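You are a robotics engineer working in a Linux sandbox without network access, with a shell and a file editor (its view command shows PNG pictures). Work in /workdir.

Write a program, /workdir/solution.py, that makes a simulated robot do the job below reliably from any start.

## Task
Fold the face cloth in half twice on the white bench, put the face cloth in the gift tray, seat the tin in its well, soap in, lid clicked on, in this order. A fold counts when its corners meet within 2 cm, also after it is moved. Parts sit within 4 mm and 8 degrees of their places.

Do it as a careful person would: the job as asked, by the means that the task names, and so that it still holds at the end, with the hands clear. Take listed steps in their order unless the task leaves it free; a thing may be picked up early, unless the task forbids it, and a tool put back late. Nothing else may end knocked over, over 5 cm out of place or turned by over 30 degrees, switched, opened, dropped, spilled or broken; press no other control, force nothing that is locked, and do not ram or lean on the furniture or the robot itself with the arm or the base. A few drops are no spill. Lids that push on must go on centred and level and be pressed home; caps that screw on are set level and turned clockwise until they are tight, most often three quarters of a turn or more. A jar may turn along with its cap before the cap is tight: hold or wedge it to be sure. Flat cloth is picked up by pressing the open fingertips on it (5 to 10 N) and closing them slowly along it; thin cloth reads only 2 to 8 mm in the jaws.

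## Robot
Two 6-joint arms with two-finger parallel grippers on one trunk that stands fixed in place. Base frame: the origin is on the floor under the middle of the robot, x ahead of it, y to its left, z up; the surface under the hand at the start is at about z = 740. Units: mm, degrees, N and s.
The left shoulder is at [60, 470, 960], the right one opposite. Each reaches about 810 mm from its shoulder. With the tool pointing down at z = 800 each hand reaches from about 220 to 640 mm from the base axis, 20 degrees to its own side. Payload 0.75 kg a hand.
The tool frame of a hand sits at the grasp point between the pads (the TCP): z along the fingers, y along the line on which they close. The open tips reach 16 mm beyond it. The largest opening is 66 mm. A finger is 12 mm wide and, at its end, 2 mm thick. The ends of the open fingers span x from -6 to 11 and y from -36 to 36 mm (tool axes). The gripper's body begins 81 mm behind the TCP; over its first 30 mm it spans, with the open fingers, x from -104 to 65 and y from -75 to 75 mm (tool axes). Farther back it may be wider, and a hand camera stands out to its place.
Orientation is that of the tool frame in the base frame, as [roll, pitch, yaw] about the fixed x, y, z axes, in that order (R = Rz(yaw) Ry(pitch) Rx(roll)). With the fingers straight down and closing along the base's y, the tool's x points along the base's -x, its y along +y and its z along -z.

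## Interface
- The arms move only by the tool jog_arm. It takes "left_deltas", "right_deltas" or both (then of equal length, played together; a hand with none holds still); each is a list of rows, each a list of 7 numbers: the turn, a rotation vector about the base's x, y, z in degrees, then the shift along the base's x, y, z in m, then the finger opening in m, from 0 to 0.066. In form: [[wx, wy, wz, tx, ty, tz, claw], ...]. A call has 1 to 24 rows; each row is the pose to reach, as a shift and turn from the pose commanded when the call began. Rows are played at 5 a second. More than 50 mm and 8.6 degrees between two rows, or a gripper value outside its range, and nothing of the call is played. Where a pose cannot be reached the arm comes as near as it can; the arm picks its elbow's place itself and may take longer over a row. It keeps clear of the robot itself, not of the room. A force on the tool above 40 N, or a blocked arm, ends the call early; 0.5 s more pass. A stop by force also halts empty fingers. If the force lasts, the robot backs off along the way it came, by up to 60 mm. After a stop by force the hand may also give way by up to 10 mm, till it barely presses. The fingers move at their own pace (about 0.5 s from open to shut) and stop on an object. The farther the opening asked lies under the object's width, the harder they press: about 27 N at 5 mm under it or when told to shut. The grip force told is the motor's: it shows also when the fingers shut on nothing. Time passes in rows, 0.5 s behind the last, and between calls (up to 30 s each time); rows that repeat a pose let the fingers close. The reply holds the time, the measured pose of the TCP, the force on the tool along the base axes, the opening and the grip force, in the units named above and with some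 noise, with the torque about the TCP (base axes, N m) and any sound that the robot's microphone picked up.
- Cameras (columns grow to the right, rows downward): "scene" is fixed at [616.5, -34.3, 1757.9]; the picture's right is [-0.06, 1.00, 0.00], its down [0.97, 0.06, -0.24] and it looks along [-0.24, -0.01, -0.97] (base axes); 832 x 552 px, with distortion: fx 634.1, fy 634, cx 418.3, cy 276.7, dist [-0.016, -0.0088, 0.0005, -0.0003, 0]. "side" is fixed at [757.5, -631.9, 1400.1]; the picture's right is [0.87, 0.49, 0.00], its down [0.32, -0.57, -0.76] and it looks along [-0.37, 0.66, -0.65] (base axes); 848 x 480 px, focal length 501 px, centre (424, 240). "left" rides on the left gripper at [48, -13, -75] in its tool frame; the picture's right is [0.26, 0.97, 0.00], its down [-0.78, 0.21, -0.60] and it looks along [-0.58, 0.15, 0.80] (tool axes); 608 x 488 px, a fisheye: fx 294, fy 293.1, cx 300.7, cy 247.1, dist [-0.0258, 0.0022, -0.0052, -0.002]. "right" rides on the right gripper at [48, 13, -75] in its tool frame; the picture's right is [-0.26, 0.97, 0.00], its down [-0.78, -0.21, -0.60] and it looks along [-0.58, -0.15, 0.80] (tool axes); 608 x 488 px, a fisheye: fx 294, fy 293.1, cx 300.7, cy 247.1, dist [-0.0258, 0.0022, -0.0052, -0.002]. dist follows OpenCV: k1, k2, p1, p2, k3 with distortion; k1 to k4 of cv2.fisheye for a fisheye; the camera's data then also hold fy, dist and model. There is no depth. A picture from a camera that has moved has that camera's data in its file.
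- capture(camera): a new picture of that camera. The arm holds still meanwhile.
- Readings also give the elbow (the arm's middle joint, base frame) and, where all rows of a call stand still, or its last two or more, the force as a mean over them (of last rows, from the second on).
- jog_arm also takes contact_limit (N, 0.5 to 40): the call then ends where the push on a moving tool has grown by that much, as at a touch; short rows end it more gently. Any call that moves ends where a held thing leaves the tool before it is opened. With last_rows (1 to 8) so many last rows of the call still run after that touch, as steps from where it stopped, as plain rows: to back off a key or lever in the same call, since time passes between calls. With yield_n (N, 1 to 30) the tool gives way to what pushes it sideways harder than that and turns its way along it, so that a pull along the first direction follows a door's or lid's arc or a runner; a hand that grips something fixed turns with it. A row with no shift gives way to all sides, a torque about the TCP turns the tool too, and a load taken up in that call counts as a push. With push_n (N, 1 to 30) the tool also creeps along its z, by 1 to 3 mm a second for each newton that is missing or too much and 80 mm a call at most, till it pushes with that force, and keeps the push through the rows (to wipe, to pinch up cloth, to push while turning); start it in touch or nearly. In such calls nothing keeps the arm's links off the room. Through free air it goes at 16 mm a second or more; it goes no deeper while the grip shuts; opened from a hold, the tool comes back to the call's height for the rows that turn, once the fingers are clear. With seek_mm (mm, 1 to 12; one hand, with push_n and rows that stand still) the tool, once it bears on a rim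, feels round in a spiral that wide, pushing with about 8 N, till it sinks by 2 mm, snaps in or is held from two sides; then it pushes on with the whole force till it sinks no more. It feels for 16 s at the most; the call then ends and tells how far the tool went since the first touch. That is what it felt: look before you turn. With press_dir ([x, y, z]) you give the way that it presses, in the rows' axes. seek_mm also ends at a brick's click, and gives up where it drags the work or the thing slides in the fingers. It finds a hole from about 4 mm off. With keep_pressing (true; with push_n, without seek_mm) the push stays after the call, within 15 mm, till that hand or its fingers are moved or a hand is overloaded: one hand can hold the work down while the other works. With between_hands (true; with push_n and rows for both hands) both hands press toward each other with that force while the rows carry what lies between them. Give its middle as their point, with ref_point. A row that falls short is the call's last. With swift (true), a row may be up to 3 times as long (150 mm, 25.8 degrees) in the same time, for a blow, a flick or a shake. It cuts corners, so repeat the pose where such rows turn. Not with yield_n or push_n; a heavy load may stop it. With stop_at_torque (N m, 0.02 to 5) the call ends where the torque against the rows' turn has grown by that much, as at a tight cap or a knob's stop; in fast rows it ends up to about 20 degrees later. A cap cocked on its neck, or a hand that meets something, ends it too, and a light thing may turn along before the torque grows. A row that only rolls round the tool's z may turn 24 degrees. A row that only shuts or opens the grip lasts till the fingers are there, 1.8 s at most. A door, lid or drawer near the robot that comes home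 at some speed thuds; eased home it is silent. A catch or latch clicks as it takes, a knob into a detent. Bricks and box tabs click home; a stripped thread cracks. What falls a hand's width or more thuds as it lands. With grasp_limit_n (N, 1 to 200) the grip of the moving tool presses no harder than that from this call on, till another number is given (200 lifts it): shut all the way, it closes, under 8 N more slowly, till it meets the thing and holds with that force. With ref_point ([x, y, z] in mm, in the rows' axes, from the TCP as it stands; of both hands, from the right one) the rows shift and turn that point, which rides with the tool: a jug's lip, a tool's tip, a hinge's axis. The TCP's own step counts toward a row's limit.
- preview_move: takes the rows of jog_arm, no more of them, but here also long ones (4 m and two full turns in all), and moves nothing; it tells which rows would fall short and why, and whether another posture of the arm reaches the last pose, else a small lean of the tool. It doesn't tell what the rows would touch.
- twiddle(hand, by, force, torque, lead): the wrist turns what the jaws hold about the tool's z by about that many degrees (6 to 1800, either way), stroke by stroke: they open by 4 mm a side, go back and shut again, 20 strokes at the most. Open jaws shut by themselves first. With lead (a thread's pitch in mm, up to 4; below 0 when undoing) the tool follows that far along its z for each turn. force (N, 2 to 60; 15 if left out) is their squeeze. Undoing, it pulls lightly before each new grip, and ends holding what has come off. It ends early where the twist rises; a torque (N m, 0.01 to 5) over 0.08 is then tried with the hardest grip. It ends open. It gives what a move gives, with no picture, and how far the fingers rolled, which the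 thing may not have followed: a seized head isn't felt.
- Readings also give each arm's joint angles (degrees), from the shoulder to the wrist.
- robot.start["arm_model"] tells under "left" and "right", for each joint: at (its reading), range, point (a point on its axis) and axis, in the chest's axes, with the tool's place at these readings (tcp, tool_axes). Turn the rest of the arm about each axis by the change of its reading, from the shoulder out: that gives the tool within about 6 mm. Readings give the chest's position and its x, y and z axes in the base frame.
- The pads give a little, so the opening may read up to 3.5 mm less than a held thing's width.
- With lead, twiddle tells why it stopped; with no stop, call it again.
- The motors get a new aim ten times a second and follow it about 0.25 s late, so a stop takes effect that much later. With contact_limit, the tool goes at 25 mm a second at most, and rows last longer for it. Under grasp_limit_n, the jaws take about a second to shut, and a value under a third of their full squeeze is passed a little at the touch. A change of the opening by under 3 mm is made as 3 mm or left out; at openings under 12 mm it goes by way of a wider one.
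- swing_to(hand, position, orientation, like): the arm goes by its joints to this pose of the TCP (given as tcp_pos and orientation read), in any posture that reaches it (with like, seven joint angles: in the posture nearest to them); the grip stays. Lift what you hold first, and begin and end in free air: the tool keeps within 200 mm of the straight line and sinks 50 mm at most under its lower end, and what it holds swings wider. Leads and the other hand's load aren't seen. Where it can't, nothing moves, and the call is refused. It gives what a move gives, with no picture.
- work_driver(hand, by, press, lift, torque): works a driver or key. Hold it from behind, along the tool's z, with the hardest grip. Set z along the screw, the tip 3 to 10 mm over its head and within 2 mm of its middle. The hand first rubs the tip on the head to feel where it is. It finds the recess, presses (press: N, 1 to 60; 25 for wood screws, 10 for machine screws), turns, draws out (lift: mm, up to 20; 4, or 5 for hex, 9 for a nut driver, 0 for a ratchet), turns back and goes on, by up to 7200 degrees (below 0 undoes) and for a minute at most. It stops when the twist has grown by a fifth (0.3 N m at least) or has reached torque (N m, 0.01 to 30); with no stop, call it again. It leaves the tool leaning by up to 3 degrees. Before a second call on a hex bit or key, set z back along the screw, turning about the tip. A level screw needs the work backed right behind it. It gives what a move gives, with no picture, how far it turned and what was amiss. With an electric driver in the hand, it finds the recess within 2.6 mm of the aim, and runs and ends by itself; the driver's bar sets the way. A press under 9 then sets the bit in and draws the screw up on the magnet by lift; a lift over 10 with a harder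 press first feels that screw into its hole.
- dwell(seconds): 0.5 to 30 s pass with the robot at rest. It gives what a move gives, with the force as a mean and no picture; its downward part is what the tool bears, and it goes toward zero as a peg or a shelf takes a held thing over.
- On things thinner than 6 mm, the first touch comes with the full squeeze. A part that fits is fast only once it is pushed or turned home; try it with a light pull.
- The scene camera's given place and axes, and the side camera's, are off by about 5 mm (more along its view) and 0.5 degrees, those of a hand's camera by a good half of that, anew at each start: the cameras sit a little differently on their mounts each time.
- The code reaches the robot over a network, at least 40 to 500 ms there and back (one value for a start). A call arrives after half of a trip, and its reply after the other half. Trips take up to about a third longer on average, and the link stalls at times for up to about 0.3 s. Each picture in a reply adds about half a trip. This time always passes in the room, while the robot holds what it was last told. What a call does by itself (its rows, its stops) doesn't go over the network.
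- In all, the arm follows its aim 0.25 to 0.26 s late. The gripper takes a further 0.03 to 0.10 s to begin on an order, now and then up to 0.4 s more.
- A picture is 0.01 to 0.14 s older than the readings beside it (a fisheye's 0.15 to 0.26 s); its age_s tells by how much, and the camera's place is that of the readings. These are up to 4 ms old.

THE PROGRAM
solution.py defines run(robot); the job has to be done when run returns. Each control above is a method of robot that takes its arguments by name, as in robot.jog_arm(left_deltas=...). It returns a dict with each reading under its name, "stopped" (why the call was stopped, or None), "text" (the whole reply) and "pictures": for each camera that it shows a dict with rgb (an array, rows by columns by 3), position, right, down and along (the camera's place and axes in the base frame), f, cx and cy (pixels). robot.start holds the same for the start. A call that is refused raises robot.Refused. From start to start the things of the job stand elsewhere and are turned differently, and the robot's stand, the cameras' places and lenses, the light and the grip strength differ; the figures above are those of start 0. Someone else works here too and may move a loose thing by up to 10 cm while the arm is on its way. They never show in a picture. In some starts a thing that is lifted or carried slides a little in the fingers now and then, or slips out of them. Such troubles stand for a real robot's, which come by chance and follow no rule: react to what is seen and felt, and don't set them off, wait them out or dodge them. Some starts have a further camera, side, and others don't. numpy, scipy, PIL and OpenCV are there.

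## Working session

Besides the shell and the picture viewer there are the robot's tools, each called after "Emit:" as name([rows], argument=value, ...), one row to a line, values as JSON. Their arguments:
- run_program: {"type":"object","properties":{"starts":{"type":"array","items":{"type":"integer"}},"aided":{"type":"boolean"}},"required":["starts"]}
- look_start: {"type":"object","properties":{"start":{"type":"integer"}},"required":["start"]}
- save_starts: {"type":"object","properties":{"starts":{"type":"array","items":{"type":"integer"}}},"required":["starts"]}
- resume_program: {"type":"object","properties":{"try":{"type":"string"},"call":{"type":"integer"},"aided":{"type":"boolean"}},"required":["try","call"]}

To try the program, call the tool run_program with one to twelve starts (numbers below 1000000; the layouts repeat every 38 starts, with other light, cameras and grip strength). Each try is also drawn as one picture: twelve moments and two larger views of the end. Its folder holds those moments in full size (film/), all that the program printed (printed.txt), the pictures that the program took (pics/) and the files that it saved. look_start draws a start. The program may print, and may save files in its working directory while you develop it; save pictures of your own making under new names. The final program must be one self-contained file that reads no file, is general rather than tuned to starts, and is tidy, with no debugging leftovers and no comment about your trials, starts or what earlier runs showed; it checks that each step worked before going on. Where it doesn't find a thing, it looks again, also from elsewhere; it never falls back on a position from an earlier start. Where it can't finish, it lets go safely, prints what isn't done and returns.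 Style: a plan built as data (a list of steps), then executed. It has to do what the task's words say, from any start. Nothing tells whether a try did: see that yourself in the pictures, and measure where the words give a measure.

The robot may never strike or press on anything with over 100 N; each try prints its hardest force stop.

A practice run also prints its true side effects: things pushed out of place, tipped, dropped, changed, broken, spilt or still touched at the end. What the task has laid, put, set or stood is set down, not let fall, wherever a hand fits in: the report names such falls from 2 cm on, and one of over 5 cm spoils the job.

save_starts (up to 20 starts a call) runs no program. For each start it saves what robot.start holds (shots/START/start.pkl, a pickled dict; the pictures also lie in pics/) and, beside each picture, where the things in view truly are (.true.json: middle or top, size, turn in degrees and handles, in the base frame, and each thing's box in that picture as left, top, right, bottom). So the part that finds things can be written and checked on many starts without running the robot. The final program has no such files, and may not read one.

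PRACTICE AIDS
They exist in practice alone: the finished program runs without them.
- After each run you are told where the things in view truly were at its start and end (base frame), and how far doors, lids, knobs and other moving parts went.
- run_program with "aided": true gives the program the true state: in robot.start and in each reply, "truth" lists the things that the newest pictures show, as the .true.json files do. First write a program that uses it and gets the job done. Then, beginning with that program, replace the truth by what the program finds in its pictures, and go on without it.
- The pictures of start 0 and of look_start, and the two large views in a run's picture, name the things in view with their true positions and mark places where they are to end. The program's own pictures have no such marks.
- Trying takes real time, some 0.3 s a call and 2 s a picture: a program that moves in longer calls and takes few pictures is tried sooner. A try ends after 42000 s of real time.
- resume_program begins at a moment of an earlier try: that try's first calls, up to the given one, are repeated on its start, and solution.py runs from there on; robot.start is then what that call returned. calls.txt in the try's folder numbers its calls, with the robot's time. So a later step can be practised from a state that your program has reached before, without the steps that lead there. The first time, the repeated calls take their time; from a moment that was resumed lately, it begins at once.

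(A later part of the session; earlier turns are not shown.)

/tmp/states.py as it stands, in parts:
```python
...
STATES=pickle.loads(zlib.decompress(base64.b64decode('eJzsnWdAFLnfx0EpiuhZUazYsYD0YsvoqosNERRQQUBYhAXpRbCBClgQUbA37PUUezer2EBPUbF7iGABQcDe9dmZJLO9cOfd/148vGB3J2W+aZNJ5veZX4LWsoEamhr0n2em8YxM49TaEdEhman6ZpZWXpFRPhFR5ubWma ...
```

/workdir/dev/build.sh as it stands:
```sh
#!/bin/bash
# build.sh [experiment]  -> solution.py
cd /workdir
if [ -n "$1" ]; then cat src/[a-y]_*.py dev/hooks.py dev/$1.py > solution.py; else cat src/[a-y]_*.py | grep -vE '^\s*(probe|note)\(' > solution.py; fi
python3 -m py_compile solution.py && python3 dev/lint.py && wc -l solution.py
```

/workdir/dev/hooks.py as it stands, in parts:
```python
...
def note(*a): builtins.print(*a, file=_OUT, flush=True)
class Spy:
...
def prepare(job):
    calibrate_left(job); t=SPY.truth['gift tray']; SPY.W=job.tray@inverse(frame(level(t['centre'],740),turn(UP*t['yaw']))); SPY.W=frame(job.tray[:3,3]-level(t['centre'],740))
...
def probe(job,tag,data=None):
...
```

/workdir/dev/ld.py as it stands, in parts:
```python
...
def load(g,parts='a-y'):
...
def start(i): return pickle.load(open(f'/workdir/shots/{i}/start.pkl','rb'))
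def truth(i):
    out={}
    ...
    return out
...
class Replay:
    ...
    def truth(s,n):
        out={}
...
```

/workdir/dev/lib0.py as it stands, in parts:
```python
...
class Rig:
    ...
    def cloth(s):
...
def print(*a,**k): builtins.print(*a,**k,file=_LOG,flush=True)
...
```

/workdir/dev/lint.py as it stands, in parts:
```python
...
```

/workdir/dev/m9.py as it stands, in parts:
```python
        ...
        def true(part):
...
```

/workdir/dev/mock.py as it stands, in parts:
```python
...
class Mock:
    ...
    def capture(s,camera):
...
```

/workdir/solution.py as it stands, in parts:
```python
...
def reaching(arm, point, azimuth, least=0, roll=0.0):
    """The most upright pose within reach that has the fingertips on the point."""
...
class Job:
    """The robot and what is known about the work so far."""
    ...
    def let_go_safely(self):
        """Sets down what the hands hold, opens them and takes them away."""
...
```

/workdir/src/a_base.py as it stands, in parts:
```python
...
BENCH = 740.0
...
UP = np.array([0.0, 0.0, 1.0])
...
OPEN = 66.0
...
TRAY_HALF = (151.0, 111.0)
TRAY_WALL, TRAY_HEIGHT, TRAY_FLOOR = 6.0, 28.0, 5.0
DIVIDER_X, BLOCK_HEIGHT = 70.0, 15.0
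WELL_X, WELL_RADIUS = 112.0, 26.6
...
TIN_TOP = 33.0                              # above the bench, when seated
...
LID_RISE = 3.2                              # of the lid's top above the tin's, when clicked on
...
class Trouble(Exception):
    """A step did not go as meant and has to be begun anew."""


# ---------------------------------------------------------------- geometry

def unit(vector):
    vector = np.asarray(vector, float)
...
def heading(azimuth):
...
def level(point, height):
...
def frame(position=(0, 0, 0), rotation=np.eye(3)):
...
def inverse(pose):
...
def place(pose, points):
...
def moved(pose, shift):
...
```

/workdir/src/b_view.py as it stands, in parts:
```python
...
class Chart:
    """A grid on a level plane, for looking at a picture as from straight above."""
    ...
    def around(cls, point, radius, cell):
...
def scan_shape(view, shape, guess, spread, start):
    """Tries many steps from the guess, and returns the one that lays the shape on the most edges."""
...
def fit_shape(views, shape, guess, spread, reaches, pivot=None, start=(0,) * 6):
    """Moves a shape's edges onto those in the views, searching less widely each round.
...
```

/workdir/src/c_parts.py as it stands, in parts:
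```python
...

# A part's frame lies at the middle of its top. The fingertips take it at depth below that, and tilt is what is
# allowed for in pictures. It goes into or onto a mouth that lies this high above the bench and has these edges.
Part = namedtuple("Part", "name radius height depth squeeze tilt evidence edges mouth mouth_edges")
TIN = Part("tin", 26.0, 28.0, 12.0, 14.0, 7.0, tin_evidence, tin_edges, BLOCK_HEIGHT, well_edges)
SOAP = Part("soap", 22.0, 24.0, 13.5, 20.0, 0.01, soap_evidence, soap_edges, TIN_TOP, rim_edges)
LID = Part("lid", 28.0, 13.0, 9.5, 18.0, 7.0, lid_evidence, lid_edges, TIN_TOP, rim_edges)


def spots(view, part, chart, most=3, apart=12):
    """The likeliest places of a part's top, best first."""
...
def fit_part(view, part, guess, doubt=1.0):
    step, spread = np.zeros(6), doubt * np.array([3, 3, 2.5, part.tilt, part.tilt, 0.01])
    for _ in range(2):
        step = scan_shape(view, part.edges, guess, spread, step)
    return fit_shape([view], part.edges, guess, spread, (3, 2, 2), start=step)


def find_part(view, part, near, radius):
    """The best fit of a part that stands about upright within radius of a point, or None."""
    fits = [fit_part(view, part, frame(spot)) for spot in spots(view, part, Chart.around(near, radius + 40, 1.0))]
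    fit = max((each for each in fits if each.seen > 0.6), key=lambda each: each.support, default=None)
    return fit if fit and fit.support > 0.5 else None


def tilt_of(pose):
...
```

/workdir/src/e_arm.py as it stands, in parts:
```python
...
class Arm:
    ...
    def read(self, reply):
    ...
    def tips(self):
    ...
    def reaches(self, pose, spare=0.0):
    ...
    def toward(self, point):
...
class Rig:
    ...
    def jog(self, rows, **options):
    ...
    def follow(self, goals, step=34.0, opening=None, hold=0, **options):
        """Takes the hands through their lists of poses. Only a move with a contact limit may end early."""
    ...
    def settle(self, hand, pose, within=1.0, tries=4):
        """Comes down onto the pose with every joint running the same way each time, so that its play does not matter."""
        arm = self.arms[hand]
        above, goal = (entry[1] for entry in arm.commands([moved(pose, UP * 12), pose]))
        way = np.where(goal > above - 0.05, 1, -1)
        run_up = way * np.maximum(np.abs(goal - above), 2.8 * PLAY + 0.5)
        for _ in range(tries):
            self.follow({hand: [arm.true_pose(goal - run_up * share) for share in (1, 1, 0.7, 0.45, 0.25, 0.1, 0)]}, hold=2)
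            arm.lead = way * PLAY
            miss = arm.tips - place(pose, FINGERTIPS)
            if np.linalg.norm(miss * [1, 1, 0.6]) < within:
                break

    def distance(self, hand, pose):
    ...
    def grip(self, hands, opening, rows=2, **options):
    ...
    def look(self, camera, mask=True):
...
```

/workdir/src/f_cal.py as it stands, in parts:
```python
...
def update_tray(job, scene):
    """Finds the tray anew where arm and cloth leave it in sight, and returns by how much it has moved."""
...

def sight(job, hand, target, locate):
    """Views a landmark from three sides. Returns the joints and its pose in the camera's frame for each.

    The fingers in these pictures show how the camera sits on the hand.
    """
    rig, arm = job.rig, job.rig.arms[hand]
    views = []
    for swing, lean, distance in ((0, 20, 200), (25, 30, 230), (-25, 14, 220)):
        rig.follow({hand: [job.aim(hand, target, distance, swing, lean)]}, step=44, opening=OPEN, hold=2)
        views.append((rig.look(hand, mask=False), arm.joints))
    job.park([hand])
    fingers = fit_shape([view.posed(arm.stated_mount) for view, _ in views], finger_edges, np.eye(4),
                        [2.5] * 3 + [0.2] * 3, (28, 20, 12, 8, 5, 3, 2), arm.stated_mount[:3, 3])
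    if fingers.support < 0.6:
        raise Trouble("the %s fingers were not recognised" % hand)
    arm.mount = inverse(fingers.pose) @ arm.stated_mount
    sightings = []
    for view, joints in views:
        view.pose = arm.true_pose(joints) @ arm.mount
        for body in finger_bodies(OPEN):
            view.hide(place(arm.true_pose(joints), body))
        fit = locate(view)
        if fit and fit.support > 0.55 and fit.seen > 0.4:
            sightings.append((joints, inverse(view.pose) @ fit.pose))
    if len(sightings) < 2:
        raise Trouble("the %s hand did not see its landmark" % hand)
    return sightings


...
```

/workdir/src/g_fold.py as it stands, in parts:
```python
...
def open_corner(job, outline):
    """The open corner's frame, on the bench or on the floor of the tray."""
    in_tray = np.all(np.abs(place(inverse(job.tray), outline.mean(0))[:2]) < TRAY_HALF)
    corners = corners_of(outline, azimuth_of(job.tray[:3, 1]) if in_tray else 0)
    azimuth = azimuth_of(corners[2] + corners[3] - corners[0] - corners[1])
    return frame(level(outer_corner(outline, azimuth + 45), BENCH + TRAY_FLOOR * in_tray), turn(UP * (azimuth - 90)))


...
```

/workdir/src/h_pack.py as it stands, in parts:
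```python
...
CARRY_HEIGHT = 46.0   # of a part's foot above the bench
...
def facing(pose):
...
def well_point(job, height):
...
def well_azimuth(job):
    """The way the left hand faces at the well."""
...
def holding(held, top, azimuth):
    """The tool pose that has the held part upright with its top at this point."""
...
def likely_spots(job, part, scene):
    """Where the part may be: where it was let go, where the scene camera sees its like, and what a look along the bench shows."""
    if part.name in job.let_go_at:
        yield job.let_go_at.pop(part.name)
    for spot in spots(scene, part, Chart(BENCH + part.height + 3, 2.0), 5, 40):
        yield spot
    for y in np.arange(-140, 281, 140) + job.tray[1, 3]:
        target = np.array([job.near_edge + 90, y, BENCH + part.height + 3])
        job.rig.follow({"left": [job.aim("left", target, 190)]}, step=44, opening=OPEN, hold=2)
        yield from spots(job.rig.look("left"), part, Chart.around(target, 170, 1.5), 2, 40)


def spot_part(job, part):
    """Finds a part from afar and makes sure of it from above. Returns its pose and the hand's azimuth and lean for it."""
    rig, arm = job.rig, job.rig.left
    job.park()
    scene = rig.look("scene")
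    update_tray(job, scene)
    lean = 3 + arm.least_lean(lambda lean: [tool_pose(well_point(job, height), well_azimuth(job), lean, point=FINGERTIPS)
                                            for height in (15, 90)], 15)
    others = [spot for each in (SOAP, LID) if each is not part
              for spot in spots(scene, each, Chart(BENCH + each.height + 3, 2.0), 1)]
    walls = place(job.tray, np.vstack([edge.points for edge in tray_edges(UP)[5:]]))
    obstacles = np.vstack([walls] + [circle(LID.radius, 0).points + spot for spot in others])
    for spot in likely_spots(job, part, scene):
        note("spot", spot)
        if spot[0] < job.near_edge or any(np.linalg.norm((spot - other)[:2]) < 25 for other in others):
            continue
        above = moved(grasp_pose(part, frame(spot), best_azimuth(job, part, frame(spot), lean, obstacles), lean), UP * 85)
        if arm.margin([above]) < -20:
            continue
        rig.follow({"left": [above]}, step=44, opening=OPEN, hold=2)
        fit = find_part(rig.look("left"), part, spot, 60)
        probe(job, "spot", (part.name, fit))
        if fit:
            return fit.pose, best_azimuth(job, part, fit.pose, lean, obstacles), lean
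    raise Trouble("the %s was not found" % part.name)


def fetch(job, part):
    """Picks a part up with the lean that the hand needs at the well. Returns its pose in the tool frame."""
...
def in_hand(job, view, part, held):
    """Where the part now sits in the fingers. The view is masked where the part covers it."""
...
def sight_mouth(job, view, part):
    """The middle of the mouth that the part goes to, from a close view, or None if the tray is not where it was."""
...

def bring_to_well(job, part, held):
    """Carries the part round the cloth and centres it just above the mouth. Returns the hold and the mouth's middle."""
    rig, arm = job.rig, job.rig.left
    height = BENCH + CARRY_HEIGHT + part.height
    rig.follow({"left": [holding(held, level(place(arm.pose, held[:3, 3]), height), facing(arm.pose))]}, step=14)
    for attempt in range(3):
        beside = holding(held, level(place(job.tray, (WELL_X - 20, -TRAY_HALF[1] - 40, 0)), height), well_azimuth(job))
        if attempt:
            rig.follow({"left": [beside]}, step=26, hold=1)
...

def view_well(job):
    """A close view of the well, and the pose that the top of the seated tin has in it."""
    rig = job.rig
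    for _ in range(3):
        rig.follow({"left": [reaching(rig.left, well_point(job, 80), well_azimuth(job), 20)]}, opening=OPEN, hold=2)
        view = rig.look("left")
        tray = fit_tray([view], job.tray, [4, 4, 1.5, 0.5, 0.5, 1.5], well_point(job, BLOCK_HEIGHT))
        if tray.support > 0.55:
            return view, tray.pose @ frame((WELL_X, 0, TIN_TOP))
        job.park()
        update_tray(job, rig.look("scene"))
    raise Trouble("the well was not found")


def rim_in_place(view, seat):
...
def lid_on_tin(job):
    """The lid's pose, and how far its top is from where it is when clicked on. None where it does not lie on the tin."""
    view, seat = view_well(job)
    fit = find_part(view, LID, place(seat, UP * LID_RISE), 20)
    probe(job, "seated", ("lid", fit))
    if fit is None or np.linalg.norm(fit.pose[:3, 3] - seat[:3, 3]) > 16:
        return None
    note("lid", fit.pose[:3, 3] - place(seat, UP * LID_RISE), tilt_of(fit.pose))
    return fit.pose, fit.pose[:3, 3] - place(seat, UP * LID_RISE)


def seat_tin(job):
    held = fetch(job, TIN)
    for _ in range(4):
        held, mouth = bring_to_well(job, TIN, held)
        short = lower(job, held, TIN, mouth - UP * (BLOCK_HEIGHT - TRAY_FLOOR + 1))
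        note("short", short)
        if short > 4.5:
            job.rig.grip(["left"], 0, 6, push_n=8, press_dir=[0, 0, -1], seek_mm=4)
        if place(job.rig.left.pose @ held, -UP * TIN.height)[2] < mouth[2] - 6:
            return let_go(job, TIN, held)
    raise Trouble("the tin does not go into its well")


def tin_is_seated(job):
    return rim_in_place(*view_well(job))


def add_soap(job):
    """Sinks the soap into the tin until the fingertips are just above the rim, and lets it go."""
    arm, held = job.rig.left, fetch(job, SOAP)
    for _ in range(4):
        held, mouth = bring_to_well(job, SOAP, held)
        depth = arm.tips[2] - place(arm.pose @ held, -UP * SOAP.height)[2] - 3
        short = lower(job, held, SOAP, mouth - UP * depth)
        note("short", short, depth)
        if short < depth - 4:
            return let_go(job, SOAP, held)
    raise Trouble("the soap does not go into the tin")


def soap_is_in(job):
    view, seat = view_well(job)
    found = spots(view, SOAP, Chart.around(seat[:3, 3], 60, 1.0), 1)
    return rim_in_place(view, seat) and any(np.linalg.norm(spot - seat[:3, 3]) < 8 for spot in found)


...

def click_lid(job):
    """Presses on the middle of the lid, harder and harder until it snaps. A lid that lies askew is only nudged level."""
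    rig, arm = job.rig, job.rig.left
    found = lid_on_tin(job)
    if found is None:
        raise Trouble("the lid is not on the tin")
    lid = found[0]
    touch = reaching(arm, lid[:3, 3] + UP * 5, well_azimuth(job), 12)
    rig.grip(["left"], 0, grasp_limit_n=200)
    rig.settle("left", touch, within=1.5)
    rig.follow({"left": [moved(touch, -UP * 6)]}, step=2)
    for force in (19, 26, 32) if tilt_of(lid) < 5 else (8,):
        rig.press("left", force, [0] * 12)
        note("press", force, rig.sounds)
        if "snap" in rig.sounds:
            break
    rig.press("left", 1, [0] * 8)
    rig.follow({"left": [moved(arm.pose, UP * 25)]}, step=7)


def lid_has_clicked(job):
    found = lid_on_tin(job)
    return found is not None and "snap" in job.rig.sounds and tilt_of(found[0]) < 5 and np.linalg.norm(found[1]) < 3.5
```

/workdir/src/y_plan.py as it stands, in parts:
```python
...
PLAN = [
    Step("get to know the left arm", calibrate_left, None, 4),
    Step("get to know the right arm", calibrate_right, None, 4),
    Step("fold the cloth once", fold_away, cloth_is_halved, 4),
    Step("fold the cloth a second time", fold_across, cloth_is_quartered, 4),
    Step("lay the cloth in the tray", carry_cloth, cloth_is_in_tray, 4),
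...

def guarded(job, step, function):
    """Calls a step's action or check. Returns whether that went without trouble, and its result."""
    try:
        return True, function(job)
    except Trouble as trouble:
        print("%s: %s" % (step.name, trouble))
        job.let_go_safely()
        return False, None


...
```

```bash
cd /workdir; python3 - <<'E'
def sub(p,a,b):
    s=open(p).read(); assert s.count(a)==1,(p,a,s.count(a)); open(p,'w').write(s.replace(a,b))
# rig
sub('src/e_arm.py','''            if np.linalg.norm(miss * [1, 1, 0.6]) < within:
                break
''','''            if np.linalg.norm(miss * [1, 1, 0.4]) < within:
                break

    def sink(self, hand, depth):
        """Goes straight down from where the hand has settled, which keeps each joint on its side of its play."""
        claw = self.arms[hand].opening / 1000
        self.jog({hand: [[0.0] * 5 + [float(-depth * share / 1000), claw] for share in (0.25, 0.5, 0.75, 1, 1, 1)]})
''')
sub('src/a_base.py','''    """A step did not go as meant and has to be begun anew."""
''','''    """A step did not go as meant and has to be begun anew."""


class Undone(Trouble):
    """The step before this one has to be done again."""
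''')
# parts
sub('src/c_parts.py','''# A part's frame lies at the middle of its top. The fingertips take it at depth below that, and tilt is what is
# allowed for in pictures. It goes into or onto a mouth that lies this high above the bench and has these edges.
Part = namedtuple("Part", "name radius height depth squeeze tilt evidence edges mouth mouth_edges")
TIN = Part("tin", 26.0, 28.0, 12.0, 14.0, 7.0, tin_evidence, tin_edges, BLOCK_HEIGHT, well_edges)
SOAP = Part("soap", 22.0, 24.0, 13.5, 20.0, 0.01, soap_evidence, soap_edges, TIN_TOP, rim_edges)
LID = Part("lid", 28.0, 13.0, 9.5, 18.0, 7.0, lid_evidence, lid_edges, TIN_TOP, rim_edges)
''','''# A part's frame lies at the middle of its top. The fingertips take it at depth below that, and tilts are what is
# allowed for in pictures, one after the other. It goes into or onto a mouth this high above the bench with these edges.
Part = namedtuple("Part", "name radius height depth squeeze tilts evidence edges mouth mouth_edges")
TIN = Part("tin", 26.0, 28.0, 12.0, 14.0, (7.0,), tin_evidence, tin_edges, BLOCK_HEIGHT, well_edges)
SOAP = Part("soap", 22.0, 24.0, 13.5, 20.0, (0.01, 8.0), soap_evidence, soap_edges, TIN_TOP, rim_edges)
LID = Part("lid", 28.0, 13.0, 9.5, 18.0, (7.0,), lid_evidence, lid_edges, TIN_TOP, rim_edges)
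''')
sub('src/c_parts.py','''    step, spread = np.zeros(6), doubt * np.array([3, 3, 2.5, part.tilt, part.tilt, 0.01])
    for _ in range(2):
        step = scan_shape(view, part.edges, guess, spread, step)
    return fit_shape([view], part.edges, guess, spread, (3, 2, 2), start=step)
''','''    best = None
    for tilt in part.tilts:
        step, spread = np.zeros(6), doubt * np.array([3, 3, 2.5, tilt, tilt, 0.01])
        for _ in range(2):
            step = scan_shape(view, part.edges, guess, spread, step)
        fit = fit_shape([view], part.edges, guess, spread, (3, 2, 2), start=step)
        if best is None or fit.support > best.support + 0.12:
            best = fit
        if best.support > 0.75:
            break
    return best
''')
sub('src/c_parts.py','''def find_part(view, part, near, radius):
    """The best fit of a part that stands about upright within radius of a point, or None."""
    fits = [fit_part(view, part, frame(spot)) for spot in spots(view, part, Chart.around(near, radius + 40, 1.0))]
''','''def find_part(view, part, near, radius, rises=(0,)):
    """The best fit of a part that stands about upright within radius of a point, or so much higher. Else None."""
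    fits = [fit_part(view, part, frame(spot))
            for rise in rises for spot in spots(view, part, Chart.around(near + UP * rise, radius + 40, 1.0))]
''')
# pack
p='src/h_pack.py'
sub(p,'''        yield job.let_go_at.pop(part.name)
''','''        yield level(job.let_go_at.pop(part.name), BENCH + part.height + 3)
''')
sub(p,'''        if spot[0] < job.near_edge or any(np.linalg.norm((spot - other)[:2]) < 25 for other in others):
''','''        if spot[0] < job.near_edge or part is TIN and any(np.linalg.norm((spot - other)[:2]) < 25 for other in others):
''')
sub(p,'''        fit = find_part(rig.look("left"), part, spot, 60)
''','''        fit = find_part(rig.look("left"), part, spot, 60, (0, 10, 20, 30) if over_tray(job, spot, 30) else (0,))
''')
s=open(p).read()
a=s.index('def bring_to_well'); b=s.index('def view_well')
s=s[:a]+'''def above_well(job, part, held):
    pose = holding(held, well_point(job, max(part.mouth + 24, CARRY_HEIGHT) + part.height), well_azimuth(job))
    if not job.rig.left.reaches(pose, -6):
        raise Trouble("the well is out of reach with this hold")
    return pose


def beside_well(job, part, held):
    point = place(job.tray, (WELL_X - 20, -TRAY_HALF[1] - 40, 0))
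    return holding(held, level(point, BENCH + CARRY_HEIGHT + part.height), well_azimuth(job))


def foot_of(job, part, held):
    return job.rig.left.pose @ held @ frame(-UP * part.height)


def bring_to_well(job, part, held):
    """Lifts the part and carries it round the cloth."""
    rig, arm = job.rig, job.rig.left
    top = place(arm.pose, held[:3, 3])
    lifted = holding(held, level(top, max(BENCH + CARRY_HEIGHT + part.height, top[2] + 22)), facing(arm.pose))
    rig.follow({"left": [lifted]}, step=14, hold=1)
    detour = [] if over_tray(job, top) else [beside_well(job, part, held)]
    rig.follow({"left": detour + [above_well(job, part, held)]}, step=26, hold=2)


def centre(job, part, held):
    """Centres the part just above the mouth. Returns the hold and the mouth's middle, or None for it if the tray has moved."""
    rig = job.rig
    view = rig.look("left")
    held = in_hand(job, view, part, held)
    mouth = sight_mouth(job, view, part)
    for tolerance in () if mouth is None else (0.75, 0.9, 1.3, 2.2):
        rig.settle("left", holding(held, mouth + UP * (part.height + 5), well_azimuth(job)), within=tolerance)
        view = rig.look("left")
        held = in_hand(job, view, part, held)
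        tray = fit_shape([view], tray_edges, job.tray, [2, 2, 1.5, 0.5, 0.5, 0.5], (8, 5, 3, 2), mouth)
        foot = foot_of(job, part, held)
        note("miss", foot[:3, 3] - mouth, tilt_of(foot), "tray", tray.support, place(tray.pose, (WELL_X, 0, part.mouth)) - mouth)
        if tray.support < 0.55 or np.linalg.norm(place(tray.pose, (WELL_X, 0, part.mouth)) - mouth) > 3.5:
            break
        if np.hypot(*(foot[:2, 3] - mouth[:2])) < tolerance and tilt_of(foot) < 2.5:
            return held, mouth
    return held, None


def lower(job, part, held, mouth, depth):
    """Takes the part's foot this deep past the mouth, and returns how deep it got."""
    job.rig.sink("left", foot_of(job, part, held)[2, 3] - mouth[2] + depth)
    note("short", foot_of(job, part, held)[2, 3] - mouth[2] + depth)
    return mouth[2] - foot_of(job, part, held)[2, 3]


def feel_in(job, part, held, mouth):
    """Feels for the way in where the part has landed on the rim, and returns how deep it got."""
    arm = job.rig.left
    direction = unit(-UP - 0.13 * heading(arm.toward(mouth)))
    job.rig.grip(["left"], 0, 6, push_n=5, press_dir=direction.tolist(), seek_mm=3.5)
    note("sought", mouth[2] - foot_of(job, part, held)[2, 3])
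    return mouth[2] - foot_of(job, part, held)[2, 3]


def put_in(job, part, enter):
    """Fetches a part and lets it go once enter(held, mouth) has got it in."""
    rig, arm, held = job.rig, job.rig.left, fetch(job, part)
    try:
        bring_to_well(job, part, held)
        for _ in range(6):
            held, mouth = centre(job, part, held)
            if mouth is not None and enter(held, mouth):
                break
            rig.follow({"left": [moved(arm.pose, UP * 22)]}, step=5, hold=1)
            if mouth is None:
                rig.follow({"left": [beside_well(job, part, held)]}, step=26, hold=1)
                update_tray(job, rig.look("scene"))
            rig.follow({"left": [above_well(job, part, held)]}, step=26, hold=2)
        else:
            raise Trouble("the %s does not go in" % part.name)
    finally:
        job.let_go_at[part.name] = place(arm.pose, held[:3, 3])
    job.way_down = {}
    rig.grip(["left"], min(2 * part.radius + 7, OPEN), 3)
    probe(job, "opened", (part.name, None))
    rig.follow({"left": [moved(arm.pose, UP * 22)]}, step=7)


'''+s[b:]
a=s.index('def seat_tin'); b=s.index('def click_lid')
s=s[:a]+'''def seat_tin(job):
    def enter(held, mouth):
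        return lower(job, TIN, held, mouth, BLOCK_HEIGHT - TRAY_FLOOR + 1) > 6.5 or feel_in(job, TIN, held, mouth) > 6.5
    put_in(job, TIN, enter)


def tin_is_seated(job):
    return rim_in_place(*view_well(job))


def add_soap(job):
    """Sinks the soap into the tin until the fingertips are just above the rim."""
    def enter(held, mouth):
        return lower(job, SOAP, held, mouth, job.rig.left.tips[2] - foot_of(job, SOAP, held)[2, 3] - 3) > 4
    put_in(job, SOAP, enter)


def soap_is_in(job):
    view, seat = view_well(job)
    found = spots(view, SOAP, Chart.around(seat[:3, 3], 60, 1.0), 1)
    return rim_in_place(view, seat) and any(np.linalg.norm(spot - seat[:3, 3]) < 8 for spot in found)


def set_lid(job):
    def enter(held, mouth):
        return lower(job, LID, held, mouth, 5.5) > 2.8 or feel_in(job, LID, held, mouth) > 4.5
    job.rig.sounds = ""
    put_in(job, LID, enter)


def lid_is_set(job):
    return lid_on_tin(job) is not None


'''+s[b:]
open(p,'w').write(s)
sub(p,'''    fit = find_part(view, LID, place(seat, UP * LID_RISE), 20)
    probe(job, "seated", ("lid", fit))
    if fit is None or np.linalg.norm(fit.pose[:3, 3] - seat[:3, 3]) > 16:
        return None
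    note("lid", fit.pose[:3, 3] - place(seat, UP * LID_RISE), tilt_of(fit.pose))
    return fit.pose, fit.pose[:3, 3] - place(seat, UP * LID_RISE)
''','''    home = place(seat, UP * LID_RISE)
    fit = find_part(view, LID, home, 20, (0, 7))
    probe(job, "seated", ("lid", fit))
    if fit is None:
        return None
    off = fit.pose[:3, 3] - home
    note("lid", off, tilt_of(fit.pose))
    job.let_go_at[LID.name] = fit.pose[:3, 3]
    return (fit.pose, off) if np.hypot(*off[:2]) < 3.5 and off[2] < 6 else None
''')
sub(p,'raise Trouble("the lid is not on the tin")','raise Undone("the lid is not on the tin")')
sub('src/f_cal.py','''def sight(job, hand''','''def over_tray(job, point, margin=0.0):
    return np.all(np.abs(place(inverse(job.tray), point)[:2]) < np.add(TRAY_HALF, margin))


def sight(job, hand''')
sub('src/g_fold.py','''    in_tray = np.all(np.abs(place(inverse(job.tray), outline.mean(0))[:2]) < TRAY_HALF)
''','''    in_tray = over_tray(job, outline.mean(0))
''')
E
grep -h "^lid \[" runs/0{26,27,28,34,37}_*/out.txt | awk '{print}' | sed 's/  */ /g' | cut -c1-32 | sort -k4 -n | tr '\n' ';' | cut -c1-4000; cat dev/resume.py dev/rbuild.sh dev/mkstate.py
```

```text
lid [ 3.6 -1.9 4.9] 13.382660977;lid [ 3.7 -1.9 4.8] 13.269629561;lid [ 0.5 -1. 1.5] 0.27500247211;lid [ 0.7 -1. 1.2] 0.28066910993;lid [ 0.3 -0.9 1.5] 0.3344532463;lid [ 0.3 -0.9 1.7] 0.4566224428;lid [ 0.7 -0.9 1.4] 0.3523697488;lid [ 1.1 -0.8 1.3] 0.3183433573;lid [ 1.1 -0.8 1.4] 0.5092041572;lid [ 1.2 -0.7 1.4] 0.4163259150;lid [ 1.3 -0.7 1.4] 0.2834387551;lid [ 0.4 -0.5 1.4] 0.4887822897;lid [ 0.5 -0.5 1.3] 0.3252856185;lid [ 0.5 -0.5 1.5] 0.3731040229;lid [ 0.6 -0.5 1.3] 0.3307438174;lid [ 0.3 -0.3 1.6] 0.6454280101;lid [ 0.4 -0.3 1.5] 0.4217010954;lid [ 0.9 -0.3 1.3] 0.4571887877;lid [ 0.9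 -0.3 1.4] 0.2700610850;lid [ 1.1 -0.3 1.7] 0.4838123696;lid [ 1.2 -0.3 1.7] 0.4997155932;lid [ 0.3 -0.2 0.1] 0.3972394550;lid [ 1.2 -0.2 1.4] 0.4219271653;lid [ 0.5 -0.1 1.5] 0.4772335648;lid [ 0.7 -0.1 1.4] 0.5368347412;lid [ 1.2 -0.1 1.5] 0.4256479875;lid [ 0.4 -0. 1.3] 0.23274416422;lid [ 1.3 -0. 1.6] 0.46188073407;lid [ 1.3 -0. 1.6] 0.48412440194;lid [-0.2 0.8 0. ] 0.52335603945;lid [-0.2 0.9 -0. ] 0.3905353224;lid [-0.4 0.7 0. ] 0.47083464874;lid [-0.5 0.2 0. ] 0.42269686366;lid [-0.5 0.4 0. ] 0.58692976306;lid [-0.8 0.7 0. ] 0.41524977000;lid [-0.4 0.6 0.1] 0.68627484239;lid [-0.4 0.7 0.1] 0.31273361155;lid [-0.5 0.6 0.1] 0.59824257808;lid [-0.5 0.7 0.1] 0.45787471432;lid [-0.6 -0.3 0.1] 0.5132800049;lid [-0.6 0.6 0.1] 0.44241864222;lid [-0.8 0.1 0.1] 0.54529467244;lid [-0.2 0.8 0.2] 0.51840716140;lid [-0.5 0.5 0.2] 0.47142533770;lid [-0.5 0.6 0.2] 0.44570689890;lid [-0.5 0.6 0.2] 0.47763664058;lid [-0.7 0.4 0.2] 0.58544156069;lid [-0.7 0.8 0.2] 0.49655824772;lid [-0.8 0.7 0.2] 0.47236815201;lid [-0.6 0.3 0.3] 0.58170737650;lid [-0.6 0.4 0.3] 0.59709988714;lid [-0.6 0.5 0.3] 0.47069626867;lid [-0.6 0.8 0.3] 0.51602266872;lid [-0.7 0.1 0.3] 0.55570184872;lid [-0.7 0.2 0.3] 0.42185587116;lid [-0.7 0.2 0.3] 0.45808915110;lid [-0.7 0.5 0.3] 0.46597114986;lid [-0.7 0.6 0.3] 0.59730667183;lid [-0.8 -1.2 0.3] 0.1888485896;lid [-0.8 0.5 0.3] 0.47475454122;lid [-0.8 1.4 0.3] 0.48998810855;lid [-0.9 -0.8 0.3] 0.4634649258;lid [-0.9 0.7 0.3] 0.54696204465;lid [0.2 1.2 0.3] 0.363326219269;lid [-0.5 0.6 0.4] 0.67984675373;lid [-0.6 0.7 0.4] 0.47353360951;lid [-0.7 0.3 0.4] 0.57004230363;lid [-0.8 0.3 0.4] 0.61605789909;lid [-0.3 0.8 0.5] 0.75307025877;lid [-0.5 0.8 0.5] 0.74481237858;lid [-0.7 0.6 0.5] 0.49021578613;lid [-0.7 0.7 0.5] 0.64310252968;lid [-0.9 1.1 0.5] 0.47255182004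;lid [-1. 0.4 0.5] 0.595761622748;lid [-3.4 0.5 0.5] 0.17318351034;lid [0.1 1.6 0.5] 0.411348652712;lid [-0.4 0.9 0.6] 0.57151371803;lid [-0.5 1.1 0.6] 0.61441498056;lid [-0.8 0.8 0.7] 0.57417687465;lid [-0.9 0.7 0.7] 0.73705971115;lid [-0.2 -0.1 1. ] 0.2404684923;lid [-0.2 -0.1 1. ] 0.2922533778;lid [0.6 0.5 1.1] 0.308072383641;lid [-0.1 0.1 1.2] 0.28469062008;lid [-0.2 -0. 1.2] 0.41119300128;lid [-0.3 -0.3 1.2] 0.2497467920;lid [-0.3 0.4 1.2] 0.42990828371;lid [-0.4 -0.3 1.2] 0.3299257908;lid [-0.6 0.5 1.2] 0.36142840158;lid [-0.7 0.5 1.2] 0.38085147991;lid [-0.8 -0.6 1.2] 0.4063168285;lid [0.5 0.5 1.2] 0.323412436649;lid [-0. -2. 1.3] 0.584366382394;lid [-0.2 -0.3 1.3] 0.4761768142;lid [-0.3 0.1 1.3] 0.38456650774;lid [-0.3 0.7 1.3] 0.24818794814;lid [-0.6 -0.1 1.3] 0.3265898128;lid [-0.6 0.3 1.3] 0.47688403859;lid [-0.6 0.6 1.3] 0.44392031917;lid [-0.7 -0.2 1.3] 0.3443358013;lid [-0.7 0.1 1.3] 0.31791871594;lid [-0.8 0.6 1.3] 0.57506706836;lid [-1. 0.4 1.3] 0.411517273438;lid [-1.1 -0. 1.3] 0.53003914601;lid [-1.2 -0.2 1.3] 0.4493950314;lid [1.9 0.3 1.3] 0.400981237582;lid [1.9 0.3 1.3] 0.482244395916;lid [-0.2 1.2 1.4] 0.21765518412;lid [-0.3 0.5 1.4] 0.40775096260;lid [-0.4 1.1 1.4] 0.35631907918;lid [-0.5 -0.2 1.4] 0.3501473354;lid [-0.6 -0. 1.4] 0.31619232612;lid [-0.6 -0.3 1.4] 0.3899325573;lid [-0.6 0.4 1.4] 0.47525089023;lid [-0.8 -0.1 1.4] 0.3531523725;lid [-0.9 0.1 1.4] 0.34265326277;lid [-0.9 0.4 1.4] 0.47178932664;lid [-0.9 0.4 1.4] 0.49494709391;lid [-1. -0.5 1.4] 0.48622997503;lid [-1. 0.4 1.4] 0.437404546223;lid [-1.1 -0.2 1.4] 0.4794673808;lid [-1
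# ---- resume support
def run(robot):
    global SPY
    t=robot.start['time']; tcp=np.array(robot.start['left_tcp_pos'])
    S=min(STATES,key=lambda s:abs(s['time']-t)+np.abs(tcp-s['tcp']).sum()); print(S['run'],'dt %.1f'%(t-S['time']),np.abs(tcp-S['tcp']).max().round(1),end=' ')
    SPY=Spy(robot); SPY.truth={**S['truth'],**SPY.truth}; SPY.W=S['W']; ORDER[:]=S['ORDER']; SPY.extra={}
    job=Job.__new__(Job); rig=job.rig=Rig.__new__(Rig); SPY.job=job
    job.tray,job.scene,job.near_edge,job.way_down,job.let_go_at=S['tray'],None,S['near_edge'],{},{}
    rig.robot,rig.sounds,rig.fixed,rig.whites,rig.arms=SPY,'',S['fixed'],S['whites'],{}
    for h in HANDS:
        a=rig.arms[h]=Arm.__new__(Arm); a.__dict__.update(S['arms'][h]); a.read(robot.start)
    rig.left,rig.right=rig.arms['left'],rig.arms['right']
    try: experiment(job)
    except Exception: builtins.print(traceback.format_exc().split('\n')[-2][-200:]); note(traceback.format_exc())
    finally:
        for e in SPY.log:
            for p in e[2].get('pictures', {}).values(): p.pop('rgb', None)
        cal = {h: (a.offsets, a.shift, a.mount) for h, a in job.rig.arms.items()}
        pickle.dump(dict(start=S['start'], log=SPY.log, cal=cal, fixed=job.rig.fixed, tray=job.tray, extra=SPY.extra, source=S['run']), open('log.pkl', 'wb'))
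#!/bin/bash
# rbuild.sh xN RUN : build for resume_program
cd /workdir
python3 - "$2" > /tmp/states.py <<'PY'
import sys,zlib,base64
print("import zlib,base64\nSTATES=pickle.loads(zlib.decompress(base64.b64decode(%r)))"%base64.b64encode(zlib.compress(open('/workdir/dev/states_%s.pkl'%sys.argv[1],'rb').read())).decode())
PY
cat src/[a-y]_*.py dev/hooks.py /tmp/states.py dev/resume.py dev/$1.py > solution.py
python3 -m py_compile solution.py && python3 dev/lint.py && wc -l solution.py
# mkstate.py RUN TAG BACK : job states just before probe TAG (BACK calls earlier), for resume_program
from ld import *
import os,re
from multiprocessing import Pool
def one(run):
    R=Replay(run[5:]); n=[p[1] for p in R.d['extra']['probe'] if p[0]==sys.argv[2]][0]
    while R.log[n-1][0]!='jog_arm': n-=1
    os.makedirs('/tmp/mk%d'%os.getpid(),exist_ok=True); src=open('/workdir/'+run+'/solution.py').read(); os.chdir('/tmp/mk%d'%os.getpid())
    G={'__name__':'s'}; exec(compile(src,'s','exec'),G); G['print']=lambda *a,**k:None
    class Stop(BaseException): pass
    orig=R.reply
    def reply(k):
        if k>n: raise Stop
        return orig(k)
    R.reply=reply
    G['SPY']=S=G['Spy'](R); job=G['Job'](S); S.job=job; S.extra={}
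    try: G['experiment'](job)
    except Stop: pass
    os.chdir('/workdir')
    return dict(run=run[5:],n=n,time=R.log[n-1][2]['time'],tcp=R.log[n-1][2]['left_tcp_pos'],arms={h:dict(a.__dict__) for h,a in job.rig.arms.items()},fixed=job.rig.fixed,whites=job.rig.whites,
      tray=job.tray,near_edge=job.near_edge,ORDER=G['ORDER'],W=S.W,truth=S.truth,start={**R.start,'pictures':{c:{k:v for k,v in p.items() if k!='rgb'} for c,p in R.start['pictures'].items()}})
runs=sorted(glob.glob('runs/%s_*'%sys.argv[1]))
with Pool(4) as p: out=p.map(one,runs)
pickle.dump(out,open('dev/states_%s.pkl'%sys.argv[1],'wb'))
for s in out: print(s['run'],s['n'],s['time'])
```

```bash
cd /workdir; python3 - <<'E'
def sub(p,a,b):
    s=open(p).read(); assert s.count(a)==1,(p,a,s.count(a)); open(p,'w').write(s.replace(a,b))
p='src/h_pack.py'
sub(p,'''    off = fit.pose[:3, 3] - home
    note("lid", off, tilt_of(fit.pose))
    job.let_go_at[LID.name] = fit.pose[:3, 3]
    return (fit.pose, off) if np.hypot(*off[:2]) < 3.5 and off[2] < 6 else None
''','''    job.let_go_at[LID.name] = fit.pose[:3, 3]
    off = place(fit.pose, -UP * LID.height) - (home - UP * LID.height)
    note("lid", off, tilt_of(fit.pose))
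    return (fit.pose, off[2]) if np.hypot(*off[:2]) < 4.2 and off[2] < 6 else None
''')
sub(p,'''    """The lid's pose, and how far its top is from where it is when clicked on. None where it does not lie on the tin."""''',
'''    """The lid's pose, and how much higher it is than when clicked on. None where it has not gone over the tin's rim."""''')
sub(p,'''    touch = reaching(arm, lid[:3, 3] + UP * 5, well_azimuth(job), 12)
''','''    uphill = level(lid[2, :3], 0)
    touch = reaching(arm, place(lid, 45 * uphill) + UP * 5, well_azimuth(job), 12)
''')
sub(p,'''tilt_of(found[0]) < 5 and np.linalg.norm(found[1]) < 3.5''','''tilt_of(found[0]) < 5 and found[1] < 2.5''')
p='src/y_plan.py'
s=open(p).read()
s=s[:s.index('def guarded')]+'''def attempt(job, step):
    """Does a step once. Returns by how many steps that has brought the job on."""
    done = True
    for function in filter(None, (step.action, step.check)):
        try:
            done = function(job) or function is step.action
        except Trouble as trouble:
            print("%s: %s" % (step.name, trouble))
            job.let_go_safely()
            if isinstance(trouble, Undone):
                return -1
            done = False
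    if not done:
        print("%s: not achieved in this attempt" % step.name)
    return int(done)


def carry_out(job, plan):
    """Works through the plan for as long as each step has tries left. Returns the steps that are not done."""
    tries, index = [step.tries for step in plan], 0
    while index < len(plan) and tries[index]:
        tries[index] -= 1
        index += attempt(job, plan[index])
    return plan[index:]


def run(robot):
    job = Job(robot)
    not_done = carry_out(job, PLAN)
    job.let_go_safely()
    print("Not done: %s." % "; ".join(step.name for step in not_done) if not_done else "All done.")
'''
open(p,'w').write(s)
E
cat > dev/x19.py <<'E'
def experiment(job):
    prepare(job)
    left=carry_out(job,PLAN[2:])
    if left: print('FAILED',left[0].name)
    job.let_go_safely(); probe(job,'end')
E
cat > dev/resume2.py <<'E'
# ---- resume support without pictures
def run(robot):
    global SPY
    t=robot.start['time']; tcp=np.array(robot.start['left_tcp_pos'])
    S=min(STATES,key=lambda s:abs(s['time']-t)+np.abs(tcp-s['tcp']).sum()); print(S['run'],'dt %.1f'%(t-S['time']),np.abs(tcp-S['tcp']).max().round(1),end=' ')
    SPY=Spy(robot); SPY.truth={**S['truth'],**SPY.truth}; SPY.W=S['W']; SPY.extra={}; now=robot.start
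    pics={c:robot.capture(camera=c)['pictures'][c]['rgb'] for c in S['start']['pictures']}
    SPY.start={**S['start'],'pictures':{c:{**p,'rgb':pics[c]} for c,p in S['start']['pictures'].items()}}
    job=SPY.job=Job(SPY); rig=job.rig; job.tray,job.near_edge,rig.fixed=S['tray'],S['near_edge'],S['fixed']
    for h,a in rig.arms.items():
        a.offsets,a.shift,a.mount=S['cal'][h]; a.read(now); a.opening=float(np.clip(a.width,0,OPEN))
    try: experiment(job)
    except Exception: builtins.print(traceback.format_exc().split('\n')[-2][-200:]); note(traceback.format_exc())
    finally:
        for e in SPY.log:
            for p in e[2].get('pictures', {}).values(): p.pop('rgb', None)
        cal = {h: (a.offsets, a.shift, a.mount) for h, a in job.rig.arms.items()}
        pickle.dump(dict(start=S['start'], log=SPY.log, cal=cal, fixed=job.rig.fixed, tray=job.tray, extra=SPY.extra, source=S['run']), open('log.pkl', 'wb'))
E
cat > dev/rbuild2.sh <<'E'
#!/bin/bash
# rbuild2.sh xN RUN_startA:call ... : build for resume_program from log.pkl alone
cd /workdir; x=$1; shift
python3 - "$@" > /tmp/states.py <<'PY'
import sys,zlib,base64,pickle,numpy as np
class U(pickle.Unpickler):
    def find_class(s,m,n):
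        try: return super().find_class(m,n)
        except Exception: return lambda *a:a
out=[]
for a in sys.argv[1:]:
    run,n=a.split(':'); d=U(open('runs/%s/log.pkl'%run,'rb')).load(); r=d['log'][int(n)-1][2]; T={}
    for e in [d['start']]+[e[2] for e in d['log']]:
        tr=e.get('truth'); tr=tr['things'] if isinstance(tr,dict) else tr
        for t in tr or []:
            if 'centre' in t or t['name']=='white bench': T[t['name']]=t
    W=np.eye(4); W[:2,3]=d['tray'][:2,3]-np.array(T['gift tray']['centre'][:2]); near=T['white bench'].get('top',T['white bench'].get('centre'))[0]-400
    out.append(dict(run=run,time=r['time'],tcp=r['left_tcp_pos'],cal=d['cal'],fixed=d['fixed'],tray=d['tray'],near_edge=near,W=W,truth=T,start=d['start']))
    print(run,near,W[:2,3],file=sys.stderr)
print("import zlib,base64\nSTATES=pickle.loads(zlib.decompress(base64.b64decode(%r)))"%base64.b64encode(zlib.compress(pickle.dumps(out))).decode())
PY
cat src/[a-y]_*.py dev/hooks.py /tmp/states.py dev/resume2.py dev/$x.py > solution.py
python3 -m py_compile solution.py && python3 dev/lint.py && wc -l solution.py
E
chmod +x dev/rbuild2.sh
cat > dev/x22.py <<'E'
def experiment(job):
    job.let_go_safely()
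    first=7 if abs(SPY.truth['round soap']['centre'][0]-SPY.truth['soap tin']['centre'][0])<5 else 6
    if first==7: job.let_go_at['lid']=well_point(job,0); print('set?',lid_is_set(job))
    left=carry_out(job,PLAN[first:])
    if left: print('FAILED',left[0].name)
    job.let_go_safely(); job.rig.look('scene')
E
grep -n "left the tool" runs/037_start1{24,31}/out.txt | cut -c1-120; grep -n "left the" runs/037_start1{24,31}/calls.txt | cut -c1-160; python3 - <<'E'
import json,glob
print(json.load(open(glob.glob('/workdir/shots/1038/pics/*scene*.true.json')[0]))['things'][1] if glob.glob('/workdir/shots/1038/pics/*scene*.true.json') else glob.glob('/workdir/shots/1038/*'))
E
dev/build.sh && timeout 550 python3 dev/m11.py | tail
```

```text
runs/037_start124/out.txt:107:78 jog_arm t 165.0  l n10 [585.4  88.2 838.8] F[ 8.6 -6.9 -2.5] w14.7 stopped in row 4 (le
runs/037_start124/out.txt:123:<run_path>.Trouble: move stopped: stopped in row 4 (left hand): the held thing left the to
runs/037_start131/out.txt:56:42 jog_arm t 84.3  l n19 [392.4  60.5 807.7] F[ 2.5 -3.3  0.1] w0.0 stopped in row 12 (left
{'name': 'white bench', 'top': [680.0, 240.0, 740.0], 'size': [1250.0, 790.0], 'yaw': -90.0}
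1643 solution.py
0:425,22  1:425,-42 [(49, 'left', 0, 1, -17, 14, [414.0, -93.0, 781.0])] 2:425,50  3:425,22  4:426,50  5:474,50  6:430,6  7:436,-18  8:436,14  9:425,50  10:432,6  11:426,10  12:425,50  13:425,50  14:474,86  15:425,50  16:426,22  17:425,-38 [(49, 'left', 0, 1, -18, 12, [412.0, -87.0, 786.0])] 18:488,50  19:426,-2  20:425,34  21:425,50  22:434,50  23:430,14  24:428,30  25:425,6  26:425,50  27:425,10  28:436,50  29:428,-6  30:425,50  31:425,50  32:436,50  33:425,50  34:425,10  35:478,34  36:434,14  37:440,-58 [(49, 'left', 0, 1, -14, 13, [421.0, -108.0, 785.0])] 
```

```bash
cd /workdir; sed -n '41,43p' runs/037_start131/calls.txt | cut -c1-150; tail -2 runs/037_start124/calls.txt | cut -c1-150; dev/rbuild2.sh x22 037_start131:42 037_start124:78
```

```text
41 80.4 s jog_arm
42 84.3 s jog_arm
43 85.6 s jog_arm
77 162.4 s jog_arm
78 165.0 s jog_arm
1774 solution.py037_start131 230.0 [  3.66463521 -11.17762579]
037_start124 280.0 [-2.88737952  0.69207989]
```

Emit:
resume_program(try="037_start131", call=42, aided=true)

```text
start 131: the program ran to its end; ended at 206 s after 65 calls; force stops 0; side effects: none; picture: runs/038_start131/film.png
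truly, at the start (base frame, mm): face cloth middle [486.0, -248.0, 743.0], its own corners [[281.0, -165.0, 743.0], [399.0, -442.0, 743.0], [681.0, -328.0, 743.0], [562.0, -51.0, 743.0]], 100% lying open; white bench top [630.0, 140.0, 740.0], turned -90.0 degrees; gift tray top [530.0, 193.0, 745.0], turned -90.0 degrees; gift tray middle [530.0, 156.0, 754.0], turned -90.0 degrees; soap tin middle [291.0, 289.0, 760.0], turned -168.0 degrees; round soap middle [316.0, 155.0, 758.0], turned 90.0 degrees; soap tin lid middle [300.0, 79.0, 752.0], turned -33.0 degrees; tin board middle [316.0, 155.0, 743.0], turned -90.0 degrees; folded yellow t-shirt middle [454.0, 506.0, 775.0], turned -89.0 degrees; folded yellow t-shirt middle [471.0, 511.0, 755.0], turned -91.0 degrees; shirt board middle [460.0, 510.0, 743.0], turned -90.0 degrees
truly, at the end (base frame, mm): face cloth middle [486.0, -248.0, 743.0], its own corners [[281.0, -165.0, 743.0], [399.0, -442.0, 743.0], [681.0, -328.0, 743.0], [562.0, -51.0, 743.0]], 100% lying open; white bench top [630.0, 140.0, 740.0], turned -90.0 degrees; gift tray top [530.0, 193.0, 745.0], turned -91.0 degrees; gift tray middle [530.0, 156.0, 754.0], turned -91.0 degrees; soap tin middle [528.0, 44.0, 759.0], turned -112.0 degrees; round soap middle [530.0, 43.0, 760.0], turned 157.0 degrees; soap tin lid middle [528.0, 44.0, 770.0], turned 28.0 degrees; folded yellow t-shirt middle [454.0, 506.0, 775.0], turned -89.0 degrees; folded yellow t-shirt middle [471.0, 511.0, 755.0], turned -91.0 degrees; shirt board middle [460.0, 510.0, 743.0], turned -90.0 degrees; tin board middle [316.0, 155.0, 743.0], turned -90.0 degrees
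037_start131 dt 0.0 0.2
```

Emit:
resume_program(try="037_start124", call=78, aided=true)

```text
start 124: the program ran to its end; ended at 325 s after 84 calls; force stops 1, the hardest at 40 N; side effects: none; picture: runs/039_start124/film.png
truly, at the start (base frame, mm): face cloth middle [541.0, -204.0, 743.0], its own corners [[408.0, -27.0, 743.0], [366.0, -326.0, 743.0], [665.0, -374.0, 743.0], [707.0, -75.0, 743.0]], 100% lying open; white bench top [680.0, 190.0, 740.0], turned -90.0 degrees; gift tray top [573.0, 240.0, 745.0], turned -90.0 degrees; gift tray middle [573.0, 202.0, 754.0], turned -90.0 degrees; soap tin middle [324.0, 330.0, 760.0], turned 124.0 degrees; round soap middle [366.0, 205.0, 758.0], turned 90.0 degrees; soap tin lid middle [343.0, 114.0, 752.0], turned -164.0 degrees; tin board middle [366.0, 205.0, 743.0], turned -90.0 degrees; folded yellow t-shirt middle [504.0, 556.0, 775.0], turned -89.0 degrees; folded yellow t-shirt middle [521.0, 561.0, 755.0], turned -91.0 degrees; shirt board middle [510.0, 560.0, 743.0], turned -90.0 degrees
truly, at the end (base frame, mm): face cloth middle [541.0, -204.0, 743.0], its own corners [[408.0, -27.0, 743.0], [366.0, -326.0, 743.0], [665.0, -374.0, 743.0], [707.0, -75.0, 743.0]], 100% lying open; white bench top [680.0, 190.0, 740.0], turned -90.0 degrees; gift tray top [529.0, 254.0, 745.0], turned -95.0 degrees; gift tray middle [526.0, 216.0, 754.0], turned -95.0 degrees; soap tin middle [517.0, 104.0, 759.0], turned -167.0 degrees; round soap middle [518.0, 104.0, 760.0], turned 148.0 degrees; soap tin lid middle [523.0, 118.0, 781.0], turned -88.0 degrees; folded yellow t-shirt middle [504.0, 556.0, 775.0], turned -89.0 degrees; folded yellow t-shirt middle [521.0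, 561.0, 755.0], turned -91.0 degrees; shirt board middle [510.0, 560.0, 743.0], turned -90.0 degrees; tin board middle [363.0, 206.0, 743.0], turned -91.0 degrees
037_start124 dt 0.0 0.2 set? False
set the lid on the tin: the lid was missed
set the lid on the tin: not achieved in this attempt
set the lid on the tin: move stopped: stopped in row 2 (left hand): the force on the tool passed its limit at 40 N (the readings are from after the stop); the commanded pose is now the measured one
set the lid on the tin: not achieved in this attempt
set the lid on the tin: the lid has moved
set the lid on the tin: not achieved in this attempt
set the lid on the tin: the lid was not found
set the lid on the tin: not achieved in this attempt
set the lid on the tin: the lid was not found
set the lid on the tin: not achieved in this attempt
FAILED set the lid on the tin
```

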